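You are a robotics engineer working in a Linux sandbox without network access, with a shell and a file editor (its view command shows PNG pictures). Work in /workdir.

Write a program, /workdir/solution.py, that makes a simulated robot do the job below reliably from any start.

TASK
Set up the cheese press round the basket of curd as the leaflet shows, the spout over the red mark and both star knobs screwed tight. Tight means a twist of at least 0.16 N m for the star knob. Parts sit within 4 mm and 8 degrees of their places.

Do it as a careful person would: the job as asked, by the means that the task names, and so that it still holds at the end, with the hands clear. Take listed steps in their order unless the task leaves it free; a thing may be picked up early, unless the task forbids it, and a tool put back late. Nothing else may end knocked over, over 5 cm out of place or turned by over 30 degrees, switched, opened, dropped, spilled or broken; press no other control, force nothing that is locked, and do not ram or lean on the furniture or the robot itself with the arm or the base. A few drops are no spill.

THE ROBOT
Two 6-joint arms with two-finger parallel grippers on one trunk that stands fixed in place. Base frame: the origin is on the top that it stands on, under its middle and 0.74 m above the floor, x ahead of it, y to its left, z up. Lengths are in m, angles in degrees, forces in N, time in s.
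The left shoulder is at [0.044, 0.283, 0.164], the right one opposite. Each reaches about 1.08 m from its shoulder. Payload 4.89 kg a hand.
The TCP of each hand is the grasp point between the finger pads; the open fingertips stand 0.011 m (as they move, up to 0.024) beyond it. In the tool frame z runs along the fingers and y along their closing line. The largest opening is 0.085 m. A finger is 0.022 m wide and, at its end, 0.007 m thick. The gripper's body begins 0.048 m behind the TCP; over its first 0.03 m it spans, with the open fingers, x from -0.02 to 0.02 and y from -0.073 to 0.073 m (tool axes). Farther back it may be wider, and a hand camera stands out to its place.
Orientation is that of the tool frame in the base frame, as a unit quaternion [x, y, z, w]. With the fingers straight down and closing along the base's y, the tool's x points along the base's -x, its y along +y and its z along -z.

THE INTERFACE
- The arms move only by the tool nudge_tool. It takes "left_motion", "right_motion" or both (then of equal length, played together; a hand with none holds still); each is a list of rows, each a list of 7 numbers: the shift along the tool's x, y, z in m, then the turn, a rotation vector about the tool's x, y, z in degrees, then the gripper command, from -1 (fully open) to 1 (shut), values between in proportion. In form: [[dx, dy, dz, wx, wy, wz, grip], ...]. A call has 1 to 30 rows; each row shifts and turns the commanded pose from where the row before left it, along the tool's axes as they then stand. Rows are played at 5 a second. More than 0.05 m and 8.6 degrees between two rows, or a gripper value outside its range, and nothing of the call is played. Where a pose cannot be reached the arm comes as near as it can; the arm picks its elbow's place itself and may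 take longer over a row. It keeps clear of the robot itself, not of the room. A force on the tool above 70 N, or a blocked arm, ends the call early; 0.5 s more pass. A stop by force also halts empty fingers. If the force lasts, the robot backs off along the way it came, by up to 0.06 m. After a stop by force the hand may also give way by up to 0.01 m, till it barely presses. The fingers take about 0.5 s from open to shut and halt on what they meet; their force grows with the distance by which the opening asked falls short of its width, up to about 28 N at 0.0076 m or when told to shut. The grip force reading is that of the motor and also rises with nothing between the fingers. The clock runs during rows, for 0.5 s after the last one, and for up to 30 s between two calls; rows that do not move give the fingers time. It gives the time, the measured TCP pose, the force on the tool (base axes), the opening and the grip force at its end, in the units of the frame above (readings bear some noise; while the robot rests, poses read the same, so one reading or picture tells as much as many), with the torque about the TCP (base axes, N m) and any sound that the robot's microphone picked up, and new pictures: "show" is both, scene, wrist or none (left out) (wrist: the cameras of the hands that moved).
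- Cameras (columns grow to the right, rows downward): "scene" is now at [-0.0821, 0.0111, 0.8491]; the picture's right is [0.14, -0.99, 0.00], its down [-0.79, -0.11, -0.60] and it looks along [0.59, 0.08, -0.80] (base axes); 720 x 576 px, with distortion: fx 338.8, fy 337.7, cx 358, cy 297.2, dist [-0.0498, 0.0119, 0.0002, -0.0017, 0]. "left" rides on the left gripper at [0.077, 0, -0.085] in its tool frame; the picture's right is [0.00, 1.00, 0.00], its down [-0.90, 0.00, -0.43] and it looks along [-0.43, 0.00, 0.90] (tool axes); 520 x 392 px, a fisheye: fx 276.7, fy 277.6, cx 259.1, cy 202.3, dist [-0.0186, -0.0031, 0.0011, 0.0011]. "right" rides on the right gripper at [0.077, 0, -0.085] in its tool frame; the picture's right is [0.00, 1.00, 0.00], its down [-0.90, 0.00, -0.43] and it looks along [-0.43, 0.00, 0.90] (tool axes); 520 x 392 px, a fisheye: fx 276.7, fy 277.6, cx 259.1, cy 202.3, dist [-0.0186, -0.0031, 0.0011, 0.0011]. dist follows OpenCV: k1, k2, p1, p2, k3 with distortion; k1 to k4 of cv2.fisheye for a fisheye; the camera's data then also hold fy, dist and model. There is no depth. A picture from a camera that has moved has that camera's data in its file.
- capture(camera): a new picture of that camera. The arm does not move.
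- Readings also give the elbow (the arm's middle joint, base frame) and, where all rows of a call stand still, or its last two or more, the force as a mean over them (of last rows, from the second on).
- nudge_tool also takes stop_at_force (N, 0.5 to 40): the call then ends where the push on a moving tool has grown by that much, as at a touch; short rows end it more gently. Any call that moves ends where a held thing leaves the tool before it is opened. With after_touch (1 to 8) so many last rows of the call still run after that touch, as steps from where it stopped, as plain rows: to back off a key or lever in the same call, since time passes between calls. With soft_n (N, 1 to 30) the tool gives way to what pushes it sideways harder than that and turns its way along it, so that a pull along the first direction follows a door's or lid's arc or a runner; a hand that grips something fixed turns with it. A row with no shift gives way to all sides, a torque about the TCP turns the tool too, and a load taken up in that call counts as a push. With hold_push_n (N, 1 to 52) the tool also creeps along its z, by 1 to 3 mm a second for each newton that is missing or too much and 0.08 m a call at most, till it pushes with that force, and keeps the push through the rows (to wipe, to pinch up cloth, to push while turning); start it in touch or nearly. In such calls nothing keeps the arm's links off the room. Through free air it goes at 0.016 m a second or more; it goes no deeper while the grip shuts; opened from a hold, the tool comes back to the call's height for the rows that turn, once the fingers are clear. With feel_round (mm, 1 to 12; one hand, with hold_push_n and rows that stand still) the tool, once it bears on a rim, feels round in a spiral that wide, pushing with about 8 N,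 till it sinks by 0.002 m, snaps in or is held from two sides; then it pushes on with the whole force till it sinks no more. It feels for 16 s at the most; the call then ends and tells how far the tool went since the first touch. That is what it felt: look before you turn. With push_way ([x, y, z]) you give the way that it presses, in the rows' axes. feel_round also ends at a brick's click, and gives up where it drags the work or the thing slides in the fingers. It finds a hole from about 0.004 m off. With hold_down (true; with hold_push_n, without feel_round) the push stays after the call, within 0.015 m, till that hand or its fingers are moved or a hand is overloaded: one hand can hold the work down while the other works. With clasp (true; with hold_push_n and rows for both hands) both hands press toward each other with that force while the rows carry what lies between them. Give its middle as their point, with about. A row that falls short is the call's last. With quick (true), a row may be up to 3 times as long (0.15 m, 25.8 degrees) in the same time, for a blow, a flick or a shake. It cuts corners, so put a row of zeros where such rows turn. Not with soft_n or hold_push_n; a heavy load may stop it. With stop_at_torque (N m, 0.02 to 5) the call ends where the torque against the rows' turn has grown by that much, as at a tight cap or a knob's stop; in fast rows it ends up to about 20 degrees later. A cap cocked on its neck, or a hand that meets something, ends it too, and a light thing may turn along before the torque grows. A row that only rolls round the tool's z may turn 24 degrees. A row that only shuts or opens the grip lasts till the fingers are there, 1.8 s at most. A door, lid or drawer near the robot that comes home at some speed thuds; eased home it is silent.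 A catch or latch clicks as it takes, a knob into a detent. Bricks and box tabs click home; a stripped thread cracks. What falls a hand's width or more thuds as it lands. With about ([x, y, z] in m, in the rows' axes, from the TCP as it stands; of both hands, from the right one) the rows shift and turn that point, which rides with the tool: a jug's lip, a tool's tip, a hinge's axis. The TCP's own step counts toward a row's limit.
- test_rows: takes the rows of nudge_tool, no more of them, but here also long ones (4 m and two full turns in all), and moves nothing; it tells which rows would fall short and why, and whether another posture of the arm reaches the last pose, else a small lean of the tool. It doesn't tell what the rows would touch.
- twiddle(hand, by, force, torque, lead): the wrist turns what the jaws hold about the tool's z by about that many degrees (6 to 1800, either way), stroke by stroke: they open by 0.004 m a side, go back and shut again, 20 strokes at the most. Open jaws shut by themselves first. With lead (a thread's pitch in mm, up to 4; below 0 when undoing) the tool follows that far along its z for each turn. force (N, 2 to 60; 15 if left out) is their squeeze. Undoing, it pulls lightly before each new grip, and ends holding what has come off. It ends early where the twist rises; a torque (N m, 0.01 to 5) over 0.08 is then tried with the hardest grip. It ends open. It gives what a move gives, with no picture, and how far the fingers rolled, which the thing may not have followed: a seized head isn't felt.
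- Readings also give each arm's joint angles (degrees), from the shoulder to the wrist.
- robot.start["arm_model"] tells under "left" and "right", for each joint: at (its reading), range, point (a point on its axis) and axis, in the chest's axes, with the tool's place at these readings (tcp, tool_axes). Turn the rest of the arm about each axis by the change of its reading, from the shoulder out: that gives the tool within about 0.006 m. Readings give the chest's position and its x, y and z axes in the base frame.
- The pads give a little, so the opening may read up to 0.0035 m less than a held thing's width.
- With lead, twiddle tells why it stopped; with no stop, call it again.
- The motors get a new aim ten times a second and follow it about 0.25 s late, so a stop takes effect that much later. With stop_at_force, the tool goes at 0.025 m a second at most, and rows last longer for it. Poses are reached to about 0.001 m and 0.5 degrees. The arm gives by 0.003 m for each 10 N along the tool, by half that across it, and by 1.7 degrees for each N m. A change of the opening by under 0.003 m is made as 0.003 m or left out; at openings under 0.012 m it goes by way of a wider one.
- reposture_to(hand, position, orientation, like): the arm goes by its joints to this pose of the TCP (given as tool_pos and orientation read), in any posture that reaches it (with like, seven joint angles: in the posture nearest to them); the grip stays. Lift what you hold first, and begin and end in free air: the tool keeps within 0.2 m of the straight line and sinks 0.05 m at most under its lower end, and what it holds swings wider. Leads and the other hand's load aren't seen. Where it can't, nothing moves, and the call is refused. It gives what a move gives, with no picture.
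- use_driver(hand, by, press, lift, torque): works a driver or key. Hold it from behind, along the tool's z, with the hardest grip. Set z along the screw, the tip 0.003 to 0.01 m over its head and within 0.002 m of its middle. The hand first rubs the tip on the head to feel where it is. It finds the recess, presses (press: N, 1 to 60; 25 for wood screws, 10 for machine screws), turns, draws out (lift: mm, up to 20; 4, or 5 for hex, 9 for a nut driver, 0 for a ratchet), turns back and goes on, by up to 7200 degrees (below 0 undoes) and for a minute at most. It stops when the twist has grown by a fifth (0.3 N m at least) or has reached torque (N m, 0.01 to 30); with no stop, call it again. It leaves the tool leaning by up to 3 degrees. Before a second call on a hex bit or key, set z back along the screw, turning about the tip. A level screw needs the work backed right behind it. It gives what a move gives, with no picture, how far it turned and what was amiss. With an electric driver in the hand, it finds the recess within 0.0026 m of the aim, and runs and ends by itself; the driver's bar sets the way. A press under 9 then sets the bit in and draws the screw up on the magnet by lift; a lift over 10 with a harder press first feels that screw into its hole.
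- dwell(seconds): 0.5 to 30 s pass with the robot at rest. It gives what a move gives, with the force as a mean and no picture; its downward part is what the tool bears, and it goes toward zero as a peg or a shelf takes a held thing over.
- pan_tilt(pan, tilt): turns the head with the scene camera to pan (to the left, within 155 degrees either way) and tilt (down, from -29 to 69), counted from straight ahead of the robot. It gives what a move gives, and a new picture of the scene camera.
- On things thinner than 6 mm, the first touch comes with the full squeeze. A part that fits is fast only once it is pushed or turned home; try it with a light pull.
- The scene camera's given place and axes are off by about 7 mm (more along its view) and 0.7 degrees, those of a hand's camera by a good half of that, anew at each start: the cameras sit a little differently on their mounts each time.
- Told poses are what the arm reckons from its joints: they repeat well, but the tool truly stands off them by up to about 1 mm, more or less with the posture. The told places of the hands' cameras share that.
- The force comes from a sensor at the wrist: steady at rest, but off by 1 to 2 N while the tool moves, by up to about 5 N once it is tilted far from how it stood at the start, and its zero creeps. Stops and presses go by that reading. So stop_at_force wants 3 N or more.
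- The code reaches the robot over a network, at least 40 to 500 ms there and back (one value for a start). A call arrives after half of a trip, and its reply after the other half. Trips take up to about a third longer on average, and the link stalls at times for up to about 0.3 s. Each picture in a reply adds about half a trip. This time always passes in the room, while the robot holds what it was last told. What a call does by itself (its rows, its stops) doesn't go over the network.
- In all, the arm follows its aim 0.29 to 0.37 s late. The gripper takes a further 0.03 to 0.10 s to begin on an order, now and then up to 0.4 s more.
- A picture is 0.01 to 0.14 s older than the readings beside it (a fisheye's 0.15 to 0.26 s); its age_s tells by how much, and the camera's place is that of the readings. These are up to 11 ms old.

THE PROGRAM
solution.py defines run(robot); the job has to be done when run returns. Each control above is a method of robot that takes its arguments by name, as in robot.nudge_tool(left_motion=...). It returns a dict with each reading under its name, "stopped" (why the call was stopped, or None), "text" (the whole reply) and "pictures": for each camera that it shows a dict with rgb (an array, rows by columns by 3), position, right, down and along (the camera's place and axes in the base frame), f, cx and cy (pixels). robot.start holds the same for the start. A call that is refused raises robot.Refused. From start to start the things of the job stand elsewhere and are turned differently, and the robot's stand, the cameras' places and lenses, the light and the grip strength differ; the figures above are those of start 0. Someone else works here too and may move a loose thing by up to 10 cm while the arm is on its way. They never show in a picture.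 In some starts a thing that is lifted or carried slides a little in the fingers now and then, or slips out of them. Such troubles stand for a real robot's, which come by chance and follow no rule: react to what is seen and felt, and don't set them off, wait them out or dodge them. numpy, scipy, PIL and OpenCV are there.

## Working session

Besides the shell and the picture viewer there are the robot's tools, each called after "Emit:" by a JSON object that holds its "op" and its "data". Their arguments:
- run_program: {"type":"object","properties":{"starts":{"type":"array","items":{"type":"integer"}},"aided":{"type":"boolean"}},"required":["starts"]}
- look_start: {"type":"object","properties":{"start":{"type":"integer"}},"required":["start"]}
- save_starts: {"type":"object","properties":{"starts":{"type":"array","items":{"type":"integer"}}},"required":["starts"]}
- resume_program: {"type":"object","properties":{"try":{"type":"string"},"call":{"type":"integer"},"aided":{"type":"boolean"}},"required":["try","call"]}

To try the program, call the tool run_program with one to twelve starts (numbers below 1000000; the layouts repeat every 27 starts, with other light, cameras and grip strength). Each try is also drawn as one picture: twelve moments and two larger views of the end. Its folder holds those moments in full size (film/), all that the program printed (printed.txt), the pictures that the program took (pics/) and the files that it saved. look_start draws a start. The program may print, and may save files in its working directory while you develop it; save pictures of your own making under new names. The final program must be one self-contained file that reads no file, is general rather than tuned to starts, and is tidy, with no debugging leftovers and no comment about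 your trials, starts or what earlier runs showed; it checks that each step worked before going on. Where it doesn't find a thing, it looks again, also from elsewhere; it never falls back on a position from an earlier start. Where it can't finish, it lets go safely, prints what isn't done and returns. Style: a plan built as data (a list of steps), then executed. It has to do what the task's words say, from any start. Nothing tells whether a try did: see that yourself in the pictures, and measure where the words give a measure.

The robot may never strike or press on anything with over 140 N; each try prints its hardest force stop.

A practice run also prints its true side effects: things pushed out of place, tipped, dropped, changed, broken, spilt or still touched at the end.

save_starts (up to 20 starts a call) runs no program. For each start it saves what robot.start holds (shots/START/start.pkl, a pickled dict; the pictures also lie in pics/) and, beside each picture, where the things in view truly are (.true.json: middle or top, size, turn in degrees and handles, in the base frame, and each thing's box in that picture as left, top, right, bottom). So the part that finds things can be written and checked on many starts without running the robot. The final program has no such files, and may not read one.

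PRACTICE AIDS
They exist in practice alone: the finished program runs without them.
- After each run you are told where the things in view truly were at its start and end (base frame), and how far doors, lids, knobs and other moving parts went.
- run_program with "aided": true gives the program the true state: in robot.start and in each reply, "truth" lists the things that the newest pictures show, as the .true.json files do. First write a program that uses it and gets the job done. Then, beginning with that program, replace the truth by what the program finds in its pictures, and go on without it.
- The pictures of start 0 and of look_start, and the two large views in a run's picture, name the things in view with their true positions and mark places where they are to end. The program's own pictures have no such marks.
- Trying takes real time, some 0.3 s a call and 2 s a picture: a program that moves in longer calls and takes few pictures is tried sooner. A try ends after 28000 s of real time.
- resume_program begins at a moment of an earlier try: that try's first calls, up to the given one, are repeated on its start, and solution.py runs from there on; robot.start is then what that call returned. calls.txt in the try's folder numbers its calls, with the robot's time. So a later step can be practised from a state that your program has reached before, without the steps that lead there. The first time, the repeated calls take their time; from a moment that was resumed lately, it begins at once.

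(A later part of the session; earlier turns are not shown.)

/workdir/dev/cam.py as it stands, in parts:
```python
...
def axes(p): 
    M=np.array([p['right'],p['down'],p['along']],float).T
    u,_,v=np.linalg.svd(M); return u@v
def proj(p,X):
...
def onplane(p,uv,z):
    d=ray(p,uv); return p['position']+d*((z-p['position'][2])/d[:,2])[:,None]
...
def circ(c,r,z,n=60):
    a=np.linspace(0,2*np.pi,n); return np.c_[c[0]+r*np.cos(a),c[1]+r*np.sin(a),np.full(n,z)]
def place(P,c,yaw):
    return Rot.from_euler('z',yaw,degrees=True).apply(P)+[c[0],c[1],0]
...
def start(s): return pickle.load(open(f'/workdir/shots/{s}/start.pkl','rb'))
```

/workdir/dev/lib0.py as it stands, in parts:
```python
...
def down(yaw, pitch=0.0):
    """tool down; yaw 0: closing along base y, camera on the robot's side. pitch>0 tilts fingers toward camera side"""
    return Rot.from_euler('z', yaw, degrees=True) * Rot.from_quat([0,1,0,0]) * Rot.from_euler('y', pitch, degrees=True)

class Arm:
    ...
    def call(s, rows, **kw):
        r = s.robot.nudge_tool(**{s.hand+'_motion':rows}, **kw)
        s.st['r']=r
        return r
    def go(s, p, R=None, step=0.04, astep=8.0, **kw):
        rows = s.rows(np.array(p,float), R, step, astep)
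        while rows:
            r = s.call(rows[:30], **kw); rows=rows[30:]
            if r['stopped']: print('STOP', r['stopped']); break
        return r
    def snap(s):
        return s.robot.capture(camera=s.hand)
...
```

Emit:
{"op": "run_program", "data": {"starts": [19]}}

```text
start 19: the program ran to its end; ended at 56 s after 49 calls; force stops 0; side effects: none; picture: runs/008_start19/film.png
truly, at the start (base frame, m): cheese press base middle [0.482, 0.092, 0.096], turned 103.0 degrees; whey pan middle [0.62, -0.242, 0.027], turned -176.0 degrees; curd basket middle [0.472, -0.268, 0.061], turned 94.0 degrees; pressing disc middle [0.627, 0.353, 0.039], turned 95.0 degrees; pressing block middle [0.528, 0.345, 0.041], turned 95.0 degrees; cross bar middle [0.532, 0.475, 0.034], turned -175.0 degrees; thrust collar middle [0.513, -0.144, 0.025], turned 94.0 degrees; thrust collar middle [0.443, -0.149, 0.025], turned 94.0 degrees; star knob middle [0.446, 0.308, 0.028], turned 95.0 degrees; star knob middle [0.44, 0.377, 0.028], turned 95.0 degrees; cheese press left board middle [0.548, -0.217, 0.014], turned 94.0 degrees; cheese press right board middle [0.538, 0.401, 0.012], turned 95.0 degrees; cheese press leaflet middle [0.227, 0.067, 0.133], turned 91.0 degrees
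truly, at the end (base frame, m): cheese press base middle [0.482, 0.092, 0.096], turned 103.0 degrees; whey pan middle [0.62, -0.242, 0.027], turned -176.0 degrees; curd basket middle [0.472, -0.268, 0.061], turned 94.0 degrees; pressing disc middle [0.627, 0.353, 0.039], turned 95.0 degrees; pressing block middle [0.528, 0.345, 0.041], turned 95.0 degrees; cross bar middle [0.532, 0.475, 0.034], turned -175.0 degrees; thrust collar middle [0.513, -0.144, 0.025], turned 94.0 degrees; thrust collar middle [0.443, -0.149, 0.025], turned 94.0 degrees; star knob middle [0.446, 0.308, 0.028], turned 95.0 degrees; star knob middle [0.44, 0.377, 0.028], turned 95.0 degrees; cheese press left board middle [0.548, -0.217, 0.014], turned 94.0 degrees; cheese press leaflet middle [0.227, 0.067, 0.133], turned 91.0 degrees; cheese press right board middle [0.538, 0.401, 0.012], turned 95.0 degrees
0, 0) err mm [ 0.1 -0.3  0.7] deg [ 0.   -0.11  0.  ] 21.7
[ 0.     -0.0003  0.    ] (0, 0, 0) err mm [0.  0.  0.7] deg [ 0.   -0.11  0.  ] 22.6
[0 0 0] (0, 0, 0.2) err mm [0.1 0.  0.7] deg [-0.   -0.11 -0.2 ] 23.6
[0 0 0] (0, 0, 0.2) err mm [0.1 0.  0.6] deg [-0.   -0.11  0.06] 24.5
[0 0 0] (0, 0, 0.2) err mm [0.1 0.  0.7] deg [-0.   -0.11 -0.14] 25.4
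[0 0 0] (0, 0, -0.2) err mm [0.1 0.  0.6] deg [-0.   -0.11  0.06] 26.4
[0 0 0] (0, 0, -0.2) err mm [0.1 0.  0.7] deg [-0.   -0.11  0.26] 27.3
[0 0 0] (0, 0, -0.2) err mm [ 0.1 -0.1  0.6] deg [-0.   -0.11 -0.  ] 28.2
[0 0 0] (0.2, 0, 0) err mm [0.  0.  0.6] deg [-0.2  -0.11  0.  ] 29.1
[0 0 0] (0.2, 0, 0) err mm [0.1 0.1 0.6] deg [ 0.06 -0.11  0.  ] 30.1
[0 0 0] (0.2, 0, 0) err mm [0.  0.  0.6] deg [-0.14 -0.11  0.  ] 31.1
[0 0 0] (-0.2, 0, 0) err mm [0.  0.  0.6] deg [ 0.06 -0.11  0.  ] 32.0
[0 0 0] (-0.2, 0, 0) err mm [ 0.  -0.1  0.6] deg [-0.2  -0.11  0.  ] 33.0
[0 0 0] (-0.2, 0, 0) err mm [ 0.1 -0.1  0.6] deg [-0.   -0.11 -0.  ] 33.9
[0.   0.   0.01] (0, 0, 0) err mm [ 0.  -0.1 -0.3] deg [-0.   -0.11 -0.  ] 35.7
[0.   0.   0.01] (0, 0, 0) err mm [ 0.1 -0.3  0.2] deg [-0.  0. -0.] 37.4
[0.   0.   0.01] (0, 0, 0) err mm [ 0.2 -0.2  0.1] deg [-0.  0. -0.] 39.2
[ 0.    0.   -0.01] (0, 0, 0) err mm [ 0.3 -0.2 -0.4] deg [-0.  0. -0.] 40.9
[ 0.    0.   -0.01] (0, 0, 0) err mm [ 0.6 -0.7 -0.3] deg [-0.   -0.11 -0.  ] 42.7
[ 0.    0.   -0.01] (0, 0, 0) err mm [ 0.6 -0.5 -0.4] deg [-0.   -0.11 -0.  ] 44.4
[0 0 0] (0, 0, 90) err mm [ 0.3  0.  -0.1] deg [ 0.08 -0.08  0.08] 45.9
[0 0 0] (0, 0, -90) err mm [ 0.3  0.1 -0.2] deg [-0.   -0.11 -0.34] 47.5
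[0.05 0.05 0.  ] (0, 0, 0) err mm [ 0.1  0.5 -0.2] deg [ 0.23 -0.23 -0.23] 48.6
[-0.05 -0.05  0.  ] (0, 0, 0) err mm [0.1 0.4 0.8] deg [-0.   -0.11 -0.23] 50.6
[0.05 0.05 0.  ] (0, 0, 0) err mm [0.2 0.7 0.2] deg [ 0.11 -0.23 -0.23] 51.9
[-0.05 -0.05  0.  ] (0, 0, 0) err mm [0.  0.6 0.3] deg [-0.11  0.   -0.23] 53.1
[0.05 0.05 0.  ] (0, 0, 0) err mm [0.1 0.4 0.2] deg [ 0.11 -0.23 -0.23] 54.4
[-0.05 -0.05  0.  ] (0, 0, 0) err mm [ 0.3  0.3 -0.2] deg [-0.11  0.   -0.23] 55.5
{'stopped': None, 'text': 'left hand would fall short: row 2 (row 2: joint 3 at its end (1 is at the shoulder); short by 0.59 m and 0.0 degrees; no clear posture reaches the last pose from here)', 'left hand would fall short': 'row 2 (row 2: joint 3 at its end (1 is at the shoulder); short by 0.59 m and 0.0 degrees; no clear posture reaches the last pose from here)', 'pictures': {}}
['Refused', 'start']
```

```bash
cd /workdir; head -18 runs/008_start19/printed.txt
```

```text
[0 0 0] (0, 0, 0) err mm [0. 0. 0.] deg [0. 0. 0.] 0.9
[0 0 0] (0, 0, 0) err mm [0. 0. 0.] deg [0. 0. 0.] 1.9
[0 0 0] (0, 0, 0) err mm [0. 0. 0.] deg [0. 0. 0.] 2.8
[ 0.   -0.15  0.05] (0, 0, 0) err mm [ 0.1 -0.1 -0.4] deg [-0.23  0.    0.  ] 4.5
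[0 0 0] (0, 0, 0) err mm [ 0.1  0.  -0.4] deg [ 0.   -0.11  0.  ] 5.5
[0 0 0] (0, 0, 0) err mm [ 0.1  0.1 -0.4] deg [ 0.   -0.11  0.  ] 7.3
[0.0003 0.     0.    ] (0, 0, 0) err mm [ 0.4  0.1 -0.4] deg [ 0.   -0.11  0.  ] 8.2
[0.0003 0.     0.    ] (0, 0, 0) err mm [ 0.7  0.1 -0.4] deg [ 0.   -0.11  0.  ] 9.2
[0.0003 0.     0.    ] (0, 0, 0) err mm [ 0.  -0.2 -0.3] deg [ 0.   -0.11  0.  ] 10.3
[0.0003 0.     0.    ] (0, 0, 0) err mm [ 0.4 -0.2 -0.3] deg [ 0.   -0.11  0.  ] 11.2
[-0.0003  0.      0.    ] (0, 0, 0) err mm [ 0.1 -0.2 -0.3] deg [ 0.   -0.11  0.  ] 12.1
[-0.0003  0.      0.    ] (0, 0, 0) err mm [-0.2 -0.2 -0.3] deg [ 0.   -0.11  0.  ] 13.1
[-0.0003  0.      0.    ] (0, 0, 0) err mm [ 0.5  0.1 -0.6] deg [0. 0. 0.] 14.1
[-0.0003  0.      0.    ] (0, 0, 0) err mm [ 0.2  0.1 -0.6] deg [ 0.   -0.11  0.  ] 15.0
[0.     0.0003 0.    ] (0, 0, 0) err mm [ 0.2 -0.2 -0.6] deg [ 0.   -0.11  0.  ] 15.9
[0.     0.0003 0.    ] (0, 0, 0) err mm [ 0.2 -0.5 -0.6] deg [ 0.   -0.11  0.  ] 16.9
[0.     0.0003 0.    ] (0, 0, 0) err mm [0.  0.3 0.8] deg [ 0.   -0.11  0.  ] 17.8
[0.     0.0003 0.    ] (0, 0, 0) err mm [ 0.  -0.1  0.7] deg [ 0.   -0.11  0.  ] 18.7
```

```bash
mkdir -p /workdir/src; cd /workdir/src; cat > a_head.py <<'EOF'
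"""Sets up the cheese press: pan, basket, disc, block, bar, two collars, two star knobs."""
from dataclasses import dataclass, field

import cv2
import numpy as np
from scipy.spatial.transform import Rotation

UP = np.array([0.0, 0.0, 1.0])


# ---------------------------------------------------------------- poses

def pose(x=0.0, y=0.0, z=0.0, yaw=0.0):
    """4 x 4 pose of an upright thing."""
    c, s = np.cos(np.radians(yaw)), np.sin(np.radians(yaw))
    return np.array([[c, -s, 0, x], [s, c, 0, y], [0, 0, 1, z], [0, 0, 0, 1.0]])


def twist(shift=(0, 0, 0), turn=(0, 0, 0)):
    """4 x 4 pose from a shift and a rotation vector in degrees."""
    result = np.eye(4)
    result[:3, :3] = cv2.Rodrigues(np.radians(np.asarray(turn, float)))[0]
    result[:3, 3] = shift
    return result


DOWN = twist(turn=(0, 180, 0))
inverse = np.linalg.inv


def apply(frame, points):
    return np.asarray(points) @ frame[:3, :3].T + frame[:3, 3]


def shifted(frame, shift):
    result = frame.copy()
    result[:3, 3] += shift
    return result


def raised(frame, height):
    return shifted(frame, height * UP)


def at_height(frame, z):
    return raised(frame, z - frame[2, 3])


def yaw_of(frame):
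    return np.degrees(np.arctan2(frame[1, 0], frame[0, 0]))


def tilt_of(frame):
    return np.degrees(np.arccos(np.clip(frame[2, 2], -1, 1)))


def upright(frame):
    return pose(*frame[:3, 3], yaw_of(frame))


def turn_between(a, b):
    return Rotation.from_matrix(a[:3, :3].T @ b[:3, :3]).as_rotvec(degrees=True)


def apart(a, b):
    """Level distance between two poses."""
    return float(np.hypot(*(a[:2, 3] - b[:2, 3])))


def wrap(angle, period=360.0):
    return (angle + period / 2) % period - period / 2

EOF
cd ../dev; cat > t5.py <<'EOF'
from cam import *
import sys
names={'knob':lambda t:[(t['centre'][0]+d[0],t['centre'][1]+d[1],.04) for d in [(0,0),(.006,0),(-.006,0),(0,.006)]]}
def pts(t):
    c=np.array(t['centre']); n=t['name']; z=t['foot_top_z'][1]; y=t['yaw']
    if 'knob' in n: return 'knob',place(circ((0,0),.006,z,8),c,y)
    if 'collar' in n: return 'collar',place(circ((0,0),.009,z,8),c,y)
    if 'block' in n: return 'block',place(circ((0,0),.016,z-.004,8),c,y)
    if 'disc' in n: return 'disc',place(circ((0,0),.025,.028,8),c,y)
    if 'bar' in n: return 'bar',place(np.c_[np.linspace(-.07,.07,8),np.zeros(8),np.full(8,z)],c,y)
    if 'pan' in n: return 'pan',place(circ((0,.0155),.03,.02,8),c,y)
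    if 'base' in n: return 'press',place(circ((0,0),.04,.03,8),c,y)
    if 'right board' in n: return 'board',place(np.array([(0.02,.12,.016),(0.01,-.1,.016),(0.0,0,.016),(-.1,.0,.016),(0.02,-.04,.016)]),c,y)
    if 'leaflet' in n: return 'table',place(np.array([(0.02,-.13,0),(0.1,-.13,0),(-0.1,-.13,0),(-.05,-.12,.0)]),c,y)
    return None,None
D={}
for s in range(27):
    st=start(s)
    for cam_ in ('left','right','scene'):
        p=st['pictures'][cam_]; L=np.log(cv2.GaussianBlur(p['rgb'].astype(np.float32),(0,0),.8)+10)
        for t in json.load(open(f'/workdir/shots/{s}/pics/000_{cam_}.true.json'))['things']:
            n,X=pts(t)
            if n is None: continue
            uv=proj(p,X).round().astype(int)
            if (uv<5).any() or (uv[:,0]>L.shape[1]-5).any() or (uv[:,1]>(235 if cam_!='scene' else 570)).any(): continue
            v=np.median(L[uv[:,1],uv[:,0]],0); D.setdefault((n,cam_=='scene'),[]).append((v.mean(),v[0]-v[2],v[1]-(v[0]+v[2])/2))
for k in sorted(D):
    a=np.array(D[k]); print(k,len(a),' '.join(str(np.percentile(a[:,i],[0,10,50,90,100]).round(2)) for i in range(3)))
EOF
python3 t5.py
```

```text
('bar', False) 9 [5.02 5.03 5.14 5.21 5.27] [0.35 0.39 0.47 0.5  0.5 ] [0.07 0.08 0.09 0.09 0.1 ]
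('bar', True) 27 [4.76 4.81 4.95 5.16 5.38] [-0.06  0.35  0.5   0.57  0.6 ] [-0.    0.07  0.09  0.1   0.11]
('block', False) 28 [4.33 4.36 4.52 4.64 4.72] [0.26 0.49 0.59 0.65 0.69] [-0.04 -0.02 -0.01  0.01  0.03]
('block', True) 27 [4.11 4.16 4.3  4.57 4.87] [-0.06  0.48  0.58  0.71  0.75] [-0.03 -0.02  0.    0.04  0.06]
('board', False) 14 [4.7  4.75 4.81 4.89 4.92] [0.54 0.55 0.65 0.69 0.73] [0.05 0.05 0.07 0.08 0.1 ]
('board', True) 26 [4.47 4.56 4.66 4.77 5.08] [0.28 0.52 0.63 0.7  0.72] [0.01 0.04 0.06 0.08 0.09]
('collar', False) 43 [4.47 4.59 5.   5.33 5.42] [-0.14  0.03  0.15  0.32  0.57] [-0.01  0.01  0.02  0.04  0.08]
('collar', True) 54 [4.22 4.43 4.72 5.04 5.22] [-0.02  0.08  0.31  0.52  0.69] [-0.03  0.01  0.03  0.06  0.08]
('disc', False) 28 [4.85 4.92 5.06 5.22 5.29] [0.23 0.42 0.51 0.57 0.6 ] [0.08 0.08 0.09 0.12 0.13]
('disc', True) 27 [4.6  4.74 4.84 5.   5.13] [0.32 0.44 0.51 0.58 0.62] [0.06 0.07 0.09 0.1  0.11]
('knob', False) 58 [3.77 3.9  4.05 4.23 4.8 ] [-0.29 -0.12  0.02  0.11  0.37] [-0.02 -0.01  0.    0.03  0.05]
('knob', True) 54 [3.66 3.82 3.95 4.33 4.69] [-0.09  0.01  0.08  0.39  0.44] [-0.03 -0.01  0.01  0.03  0.08]
('pan', False) 13 [4.38 4.47 4.63 4.87 4.89] [-0.11 -0.07  0.04  0.11  0.14] [-0.    0.01  0.02  0.02  0.03]
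('pan', True) 27 [4.4  4.45 4.64 4.93 5.01] [-0.06 -0.02  0.06  0.13  0.17] [-0.    0.    0.02  0.04  0.05]
('press', False) 34 [4.88 4.95 5.06 5.17 5.2 ] [0.35 0.37 0.49 0.56 0.57] [0.06 0.08 0.09 0.11 0.12]
('press', True) 27 [4.72 4.76 4.88 4.96 5.16] [0.39 0.45 0.52 0.59 0.61] [0.08 0.08 0.09 0.11 0.12]
('table', False) 14 [4.16 4.26 4.37 4.5  4.53] [0.68 0.78 0.88 0.96 1.  ] [0.11 0.11 0.14 0.16 0.16]
('table', True) 24 [4.06 4.09 4.2  4.38 4.45] [0.76 0.84 0.91 0.99 1.01] [0.1  0.12 0.14 0.16 0.16]
```

```bash
cd /workdir/dev; cat > t6.py <<'EOF'
from cam import *
np.set_printoptions(precision=2,suppress=True,linewidth=160)
def rel(r,p,h):
    R=Rot.from_quat(r[h+'_orientation']); t=R.inv().apply(p['position']-np.array(r[h+'_tool_pos']))
    a=(R.inv()*Rot.from_matrix(axes(p))*Rot.from_matrix(np.array([[0,1,0],[-.9020,0,-.4317],[-.4317,0,.9020]]).T).inv()).as_rotvec(degrees=True)
    return np.r_[t*1000,a]
for run in ('006_start19','007_start19'):
  o=pickle.load(open(f'/workdir/runs/{run}/out.pkl','rb'))
  for h in ('left','right'):
    A=np.array([rel(r['read'],r['pictures'][h],h) for r in o if r['hand']==h]); print(h,A.mean(0),A.std(0))
for h in ('left','right'):
    A=np.array([rel(start(s),start(s)['pictures'][h],h) for s in range(27)]); print(h,A.mean(0),A.std(0))
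print({(start(s)['pictures']['left']['f'],start(s)['pictures']['left']['cx'],start(s)['pictures']['right']['cx']) for s in range(27)})
EOF
python3 t6.py
```

```text
left [ 76.63   0.13 -85.69   0.04   0.1   -0.02] [0.31 0.38 0.15 0.05 0.06 0.06]
right [ 76.73   0.06 -84.04   0.02   0.12  -0.02] [0.51 0.38 0.26 0.08 0.05 0.06]
left [ 76.45  -0.14 -85.54  -0.     0.11  -0.02] [0.23 0.25 0.2  0.05 0.04 0.02]
right [ 76.59   0.28 -84.    -0.01   0.12  -0.01] [0.29 0.28 0.13 0.05 0.06 0.04]
left [ 76.76   0.14 -85.5   -0.     0.1    0.02] [0.39 0.45 0.36 0.06 0.07 0.05]
right [ 76.77   0.19 -83.89  -0.01   0.1    0.02] [0.41 0.31 0.41 0.06 0.08 0.05]
{(276.7, 259.1, 259.1)}
```

```bash
cd /workdir; cat > dev/e5.py <<'EOF'
def run(robot):
    st={'r':robot.start}
    a=Arm(robot,'right',st)
    a.go((.56,-.16,.2),down(0)); a.go((.56,-.16,.07))
    out=[]
    def rel(dp,dr=(0,0,0),n=1,**k):
        row=[*map(float,np.array(dp)/n),*map(float,np.array(dr)/n),-1]
        a.call([row]*n,**k)
    def shot(tag):
        r=a.snap(); r['read']=st['r']; r['tag']=tag; r['hand']=a.hand; out.append(r)
    rel((0,0,0),n=3); shot('0')
    for i in range(5): rel((.0003,0,0)); shot('+x')
    for i in range(5): rel((-.0003,0,0)); shot('-x')
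    for i in range(4): rel((0,.0003,0)); shot('+y')
    for i in range(4): rel((0,-.0003,0)); shot('-y')
    for d in [(0,0,-.03),(0,0,-.03),(.03,0,0),(-.03,0,0),(0,.03,0),(0,-.03,0),(0,0,-.1)]:
        n=3; rel(d,n=n); rel(-np.array(d),n=n); shot('back %s'%(d,)); rel((0,0,0)); shot('  still')
    for d in (72,-72):
        rel((0,0,0),(0,0,d),n=3); rel((0,0,0),(0,0,-d),n=3); shot('turn'); rel((0,0,0)); shot('  still')
    pickle.dump(out,open('out.pkl','wb'))
EOF
cat dev/lib0.py dev/e5.py > solution.py
```

```text
(no output)
```

Emit:
{"op": "run_program", "data": {"starts": [19]}}

```text
start 19: the program ran to its end; ended at 61 s after 85 calls; force stops 0; side effects: none; picture: runs/009_start19/film.png
truly, at the start (base frame, m): cheese press base middle [0.482, 0.092, 0.096], turned 103.0 degrees; whey pan middle [0.62, -0.242, 0.027], turned -176.0 degrees; curd basket middle [0.472, -0.268, 0.061], turned 94.0 degrees; pressing disc middle [0.627, 0.353, 0.039], turned 95.0 degrees; pressing block middle [0.528, 0.345, 0.041], turned 95.0 degrees; cross bar middle [0.532, 0.475, 0.034], turned -175.0 degrees; thrust collar middle [0.513, -0.144, 0.025], turned 94.0 degrees; thrust collar middle [0.443, -0.149, 0.025], turned 94.0 degrees; star knob middle [0.446, 0.308, 0.028], turned 95.0 degrees; star knob middle [0.44, 0.377, 0.028], turned 95.0 degrees; cheese press left board middle [0.548, -0.217, 0.014], turned 94.0 degrees; cheese press right board middle [0.538, 0.401, 0.012], turned 95.0 degrees; cheese press leaflet middle [0.227, 0.067, 0.133], turned 91.0 degrees
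truly, at the end (base frame, m): cheese press base middle [0.482, 0.092, 0.096], turned 103.0 degrees; whey pan middle [0.62, -0.242, 0.027], turned -176.0 degrees; curd basket middle [0.472, -0.268, 0.061], turned 94.0 degrees; pressing disc middle [0.627, 0.353, 0.039], turned 95.0 degrees; pressing block middle [0.528, 0.345, 0.041], turned 95.0 degrees; cross bar middle [0.532, 0.475, 0.034], turned -175.0 degrees; thrust collar middle [0.513, -0.144, 0.025], turned 94.0 degrees; thrust collar middle [0.443, -0.149, 0.025], turned 94.0 degrees; star knob middle [0.446, 0.308, 0.028], turned 95.0 degrees; star knob middle [0.44, 0.377, 0.028], turned 95.0 degrees; cheese press left board middle [0.548, -0.217, 0.014], turned 94.0 degrees; cheese press right board middle [0.538, 0.401, 0.012], turned 95.0 degrees; cheese press leaflet middle [0.227, 0.067, 0.133], turned 91.0 degrees
```

```bash
cd /workdir/dev; cat > t7.py <<'EOF'
from cam import *
from scipy.optimize import least_squares
np.set_printoptions(precision=2,suppress=True,linewidth=160)
o=pickle.load(open('/workdir/runs/009_start19/out.pkl','rb'))
p0=o[0]['pictures']['right']; g=lambda p:cv2.cvtColor(p['rgb'],cv2.COLOR_RGB2GRAY)
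m=np.zeros((392,520),np.uint8); m[20:230,60:460]=255
a=cv2.goodFeaturesToTrack(g(p0),300,.003,6,mask=m); X=onplane(p0,a[:,0],.02)
for r in o:
    p=r['pictures']['right']; b,s,e=cv2.calcOpticalFlowPyrLK(g(p0),g(p),a,None,winSize=(21,21),maxLevel=1)
    def f(x):
        q=dict(p0); q['position']=p0['position']+x[:3]; A=Rot.from_rotvec([0,0,x[3]]).as_matrix()@axes(p0); q['right'],q['down'],q['along']=A.T
        return (proj(q,X)-b[:,0]).ravel()
    x=least_squares(f,np.zeros(4),loss='cauchy',f_scale=.1,x_scale=1e-3).x
    print(f"{r['tag']:22s} seen",x[:3]*1000,'%.2f'%np.degrees(x[3]),' cam told',(p['position']-p0['position'])*1000,' tool told',(np.array(r['read']['right_tool_pos'])-o[0]['read']['right_tool_pos'])*1000, p['age_s'])
EOF
python3 t7.py
```

```text
0                      seen [ 0.  0. -0.] -0.00  cam told [0. 0. 0.]  tool told [0. 0. 0.] 0.188
+x                     seen [-1.1  -0.16  0.07] -0.10  cam told [-0.9 -0.2 -0.3]  tool told [-1.1  0.2  0. ] 0.182
+x                     seen [-1.02 -0.08 -0.11] -0.05  cam told [-0.9 -0.3 -0.3]  tool told [-1.1  0.2  0. ] 0.172
+x                     seen [-0.92 -0.16  0.05] -0.04  cam told [-0.9 -0.3 -0.3]  tool told [-1.1  0.2  0. ] 0.199
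+x                     seen [-1.16 -0.12 -0.02] -0.06  cam told [-1.  -0.3 -0.3]  tool told [-1.1  0.2  0. ] 0.189
+x                     seen [-2.05 -0.16 -0.19] -0.08  cam told [-1.8 -0.4 -0.4]  tool told [-2.  -0.2 -0.2] 0.179
-x                     seen [-2.22 -0.34 -0.03] -0.14  cam told [-1.8 -0.4 -0.4]  tool told [-2.  -0.2 -0.2] 0.182
-x                     seen [-1.04 -0.11 -0.2 ] -0.03  cam told [-0.9 -0.2 -0.2]  tool told [-1.2  0.  -0.1] 0.169
-x                     seen [-1.15 -0.15 -0.02] -0.13  cam told [-1.  -0.2 -0.1]  tool told [-1.2  0.1 -0.1] 0.193
-x                     seen [-1.01 -0.11 -0.15] -0.05  cam told [-1.  -0.2 -0.2]  tool told [-1.2  0.1 -0.1] 0.18
-x                     seen [-0.09 -0.06 -0.13] -0.05  cam told [ 0.   0.  -0.2]  tool told [-0.2  0.  -0.2] 0.2
+y                     seen [-0.09 -0.06 -0.12] -0.02  cam told [ 0.   0.  -0.2]  tool told [-0.2  0.1 -0.1] 0.2
+y                     seen [-0.06 -0.04 -0.12] -0.07  cam told [ 0.   0.  -0.2]  tool told [-0.2  0.1 -0.2] 0.2
+y                     seen [-0.2   0.91 -0.19] -0.06  cam told [ 0.   1.  -0.2]  tool told [-0.1  1.1 -0.1] 0.2
+y                     seen [-0.11  1.18 -0.65] -0.02  cam told [ 0.   1.  -0.2]  tool told [-0.1  1.1 -0.1] 0.193
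-y                     seen [-0.11  1.17 -0.65] -0.03  cam told [ 0.   1.  -0.2]  tool told [-0.1  1.1 -0.1] 0.187
-y                     seen [-0.05  1.21 -0.69] -0.02  cam told [ 0.   1.  -0.2]  tool told [-0.1  1.1 -0.1] 0.191
-y                     seen [-0.04 -0.03 -0.33] 0.03  cam told [ 0.  -0.3 -0.5]  tool told [ 0.   0.2 -0.1] 0.171
-y                     seen [-0.08 -0.01 -0.34] 0.02  cam told [ 0.  -0.3 -0.5]  tool told [ 0.   0.3 -0.1] 0.184
back (0, 0, -0.03)     seen [-0.16 -0.06 -0.63] 0.02  cam told [ 0.  -0.3 -0.6]  tool told [-0.2 -0.1 -0.7] 0.17
  still                seen [-0.09 -0.07 -0.28] -0.01  cam told [ 0.  -0.3 -0.5]  tool told [-0.2 -0.1 -0.5] 0.177
back (0, 0, -0.03)     seen [-0.44 -0.15 -0.04] -0.02  cam told [-0.3 -0.4 -0.7]  tool told [-0.5 -0.1  0. ] 0.169
  still                seen [-0.56 -0.18 -0.43] -0.10  cam told [-0.4 -0.4 -0.7]  tool told [-0.5 -0.1 -0.4] 0.169
back (0.03, 0, 0)      seen [-0.4  -0.24 -0.72] -0.03  cam told [-0.2 -0.5 -1. ]  tool told [-0.3 -0.2 -0.7] 0.181
  still                seen [-0.54 -0.21 -0.66] -0.10  cam told [-0.4 -0.4 -1. ]  tool told [-0.4 -0.1 -0.6] 0.171
back (-0.03, 0, 0)     seen [-0.61 -0.27 -0.55] -0.12  cam told [-0.6 -0.3 -0.6]  tool told [-0.6 -0.1 -0.7] 0.183
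  still                seen [-0.5  -0.14 -0.6 ] -0.04  cam told [-0.4 -0.2 -0.7]  tool told [-0.5  0.  -0.7] 0.173
back (0, 0.03, 0)      seen [-0.79 -0.01 -0.42] -0.15  cam told [-0.6 -0.1 -0.6]  tool told [-0.8 -0.1 -0.5] 0.185
  still                seen [-0.83  0.13 -0.5 ] -0.11  cam told [-0.7  0.1 -0.7]  tool told [-0.9  0.1 -0.6] 0.198
back (0, -0.03, 0)     seen [-0.48  0.3  -1.16] -0.03  cam told [-0.4  0.5 -0.9]  tool told [-0.5  0.6 -0.7] 0.187
  still                seen [-0.25  0.39 -0.83] -0.01  cam told [-0.3  0.3 -0.9]  tool told [-0.4  0.6 -0.7] 0.197
back (0, 0, -0.1)      seen [-0.72  0.26 -0.43] -0.07  cam told [-0.4  0.2 -0.8]  tool told [-0.5  0.4 -0.7] 0.199
  still                seen [-0.31  0.15 -0.43] -0.01  cam told [-0.4  0.1 -0.6]  tool told [-0.4  0.4 -0.4] 0.183
turn                   seen [-0.5  -0.09 -0.65] 0.11  cam told [-0.1 -0.1 -0.8]  tool told [-0.4  0.3 -0.6] 0.178
  still                seen [-0.39  0.21 -0.85] -0.06  cam told [-0.1  0.1 -0.8]  tool told [-0.4  0.3 -0.7] 0.169
turn                   seen [-0.4   0.28 -0.32] -0.14  cam told [-0.2  0.1 -0.3]  tool told [-0.6  0.2  0. ] 0.184
  still                seen [-0.32 -0.06 -0.5 ] 0.11  cam told [-0.2 -0.1 -0.5]  tool told [-0.6  0.2 -0.3] 0.184
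```

```bash
cd /workdir; ls; ls dev src runs; cat src/a_head.py; cat dev/kin.py
```

```text
dev
m.png
m2.png
pics
runs
shots
solution.py
src
start0
dev:
P19.pkl
ba.py
cam.py
e1.py
e2.py
e3.py
e4.py
e5.py
kin.py
lib0.py
meas.py
show.py
t1.py
t2.py
t3.py
t4.py
t5.py
t6.py
t7.py

runs:
004_start0
005_start25
006_start19
007_start19
008_start19
009_start19

src:
a_head.py
"""Sets up the cheese press: pan, basket, disc, block, bar, two collars, two star knobs."""
from dataclasses import dataclass, field

import cv2
import numpy as np
from scipy.spatial.transform import Rotation

UP = np.array([0.0, 0.0, 1.0])


# ---------------------------------------------------------------- poses

def pose(x=0.0, y=0.0, z=0.0, yaw=0.0):
    """4 x 4 pose of an upright thing."""
    c, s = np.cos(np.radians(yaw)), np.sin(np.radians(yaw))
    return np.array([[c, -s, 0, x], [s, c, 0, y], [0, 0, 1, z], [0, 0, 0, 1.0]])


def twist(shift=(0, 0, 0), turn=(0, 0, 0)):
    """4 x 4 pose from a shift and a rotation vector in degrees."""
    result = np.eye(4)
    result[:3, :3] = cv2.Rodrigues(np.radians(np.asarray(turn, float)))[0]
    result[:3, 3] = shift
    return result


DOWN = twist(turn=(0, 180, 0))
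inverse = np.linalg.inv


def apply(frame, points):
    return np.asarray(points) @ frame[:3, :3].T + frame[:3, 3]


def shifted(frame, shift):
    result = frame.copy()
    result[:3, 3] += shift
    return result


def raised(frame, height):
    return shifted(frame, height * UP)


def at_height(frame, z):
    return raised(frame, z - frame[2, 3])


def yaw_of(frame):
    return np.degrees(np.arctan2(frame[1, 0], frame[0, 0]))


def tilt_of(frame):
    return np.degrees(np.arccos(np.clip(frame[2, 2], -1, 1)))


def upright(frame):
    return pose(*frame[:3, 3], yaw_of(frame))


def turn_between(a, b):
    return Rotation.from_matrix(a[:3, :3].T @ b[:3, :3]).as_rotvec(degrees=True)


def apart(a, b):
    """Level distance between two poses."""
    return float(np.hypot(*(a[:2, 3] - b[:2, 3])))


def wrap(angle, period=360.0):
    return (angle + period / 2) % period - period / 2

import numpy as np
from scipy.spatial.transform import Rotation as Rot
def down(yaw, pitch=0.0, roll=0.0):
    return (Rot.from_euler('z', yaw, degrees=True) * Rot.from_quat([0,1,0,0]) * Rot.from_euler('y', pitch, degrees=True)* Rot.from_euler('x', roll, degrees=True)).as_matrix()
Z=np.array([0,0,1.])
def ik(hand,p,R,flip=False):
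    """returns joints (6) and link points"""
    s=1.0 if hand=='left' else -1.0
    base=np.array([0.06,0.42*s,0.164])
    w3=p-0.242*R[:,2]
    d=w3-base; r=np.hypot(d[0],d[1]); off=0.134
    if r<off+0.01: return None
    az=np.arctan2(d[1],d[0])+s*np.arcsin(off/r)
    f=np.array([np.cos(az),np.sin(az),0]); lat=-s*np.array([-np.sin(az),np.cos(az),0])
    a=np.cross(lat,R[:,2])*s
    n=np.linalg.norm(a)
    if n<0.1: return None
    a=a/n*(-1 if flip else 1)
    w2=w3-0.1*a
    u=(w2-base)@f; v=w2[2]-base[2]; D=np.hypot(u,v)
    c=(D*D-0.425**2-0.392**2)/(2*0.425*0.392)
    if abs(c)>1: return None
    el=np.arccos(c)
    sh=np.arctan2(u,v)-np.arctan2(0.392*np.sin(el),0.425+0.392*np.cos(el))
    w1=np.degrees(sh+el-np.arctan2(a@f,a[2]))+90
    w1=(w1+66)%360-66
    wr2=np.degrees(np.arccos(np.clip(lat@R[:,2],-1,1)))*(-1 if flip else 1)
    j7=-s*np.degrees(np.arctan2(a@R[:,1],-a@R[:,0]))
    q=np.array([-s*np.degrees(az),np.degrees(sh),np.degrees(el),w1,wr2,j7])
    S=base+0.138*lat; E=S+0.425*(np.sin(sh)*f+np.cos(sh)*Z); E2=E-0.131*lat; W1=w2-0.127*lat
    return q,dict(base=base,S=S,E=E,E2=E2,W1=W1,W2=w2,W3=w3,a=a,lat=lat)
def segdist(a,b,P):
    d=b-a; t=np.clip((P-a)@d/(d@d),0,1); return np.linalg.norm(P-a-t[:,None]*d,axis=1).min()
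def leafpts(c,yaw):
    u,v=np.meshgrid(np.linspace(-.21,.21,85),np.linspace(0,1,30))
    P=np.c_[u.ravel(),-0.0965+0.146*v.ravel(),0.263*v.ravel()]
    return Rot.from_euler('z',yaw,degrees=True).apply(P)+[c[0],c[1],0]
if __name__=='__main__':
    print(ik('left',np.array([0.4072,0.2441,0.3474]),down(0))[0], 'want 6.7 -17.3 104.4 87.2 90 6.7')
    print(ik('right',np.array([0.6353,-0.1352,0.2721]),down(0))[0], 'want 14.29, 19.08, 78.48, 97.6, 90.0, 14.28')
    print(ik('left',np.array([0.3991,0.1605,0.2001]),Rot.from_quat([-0.081,0.815,-0.057,-0.571]).as_matrix())[0],'want 8.0, 27.3, 87.6, 46.1, 71.8, 6.8')
    for p,R,c,y in [((0.5,0.17,0.33),down(11,60),(.228,.126),96),((0.4,0.26,0.27),down(11,65),(.228,.126),96),((0.38,0.26,0.2),down(11,70),(.228,.126),96),((0.52,0.33,0.14),down(0,25),(.228,.126),96),((0.62,0.35,0.14),down(0,25),(.24,.129),94),((0.55,0.46,0.14),down(0,25),(.241,.13),93)]:
        q,L=ik('left',np.array(p),R); print(q.round(1),segdist(L['S'],L['E'],leafpts(c,y)))
```

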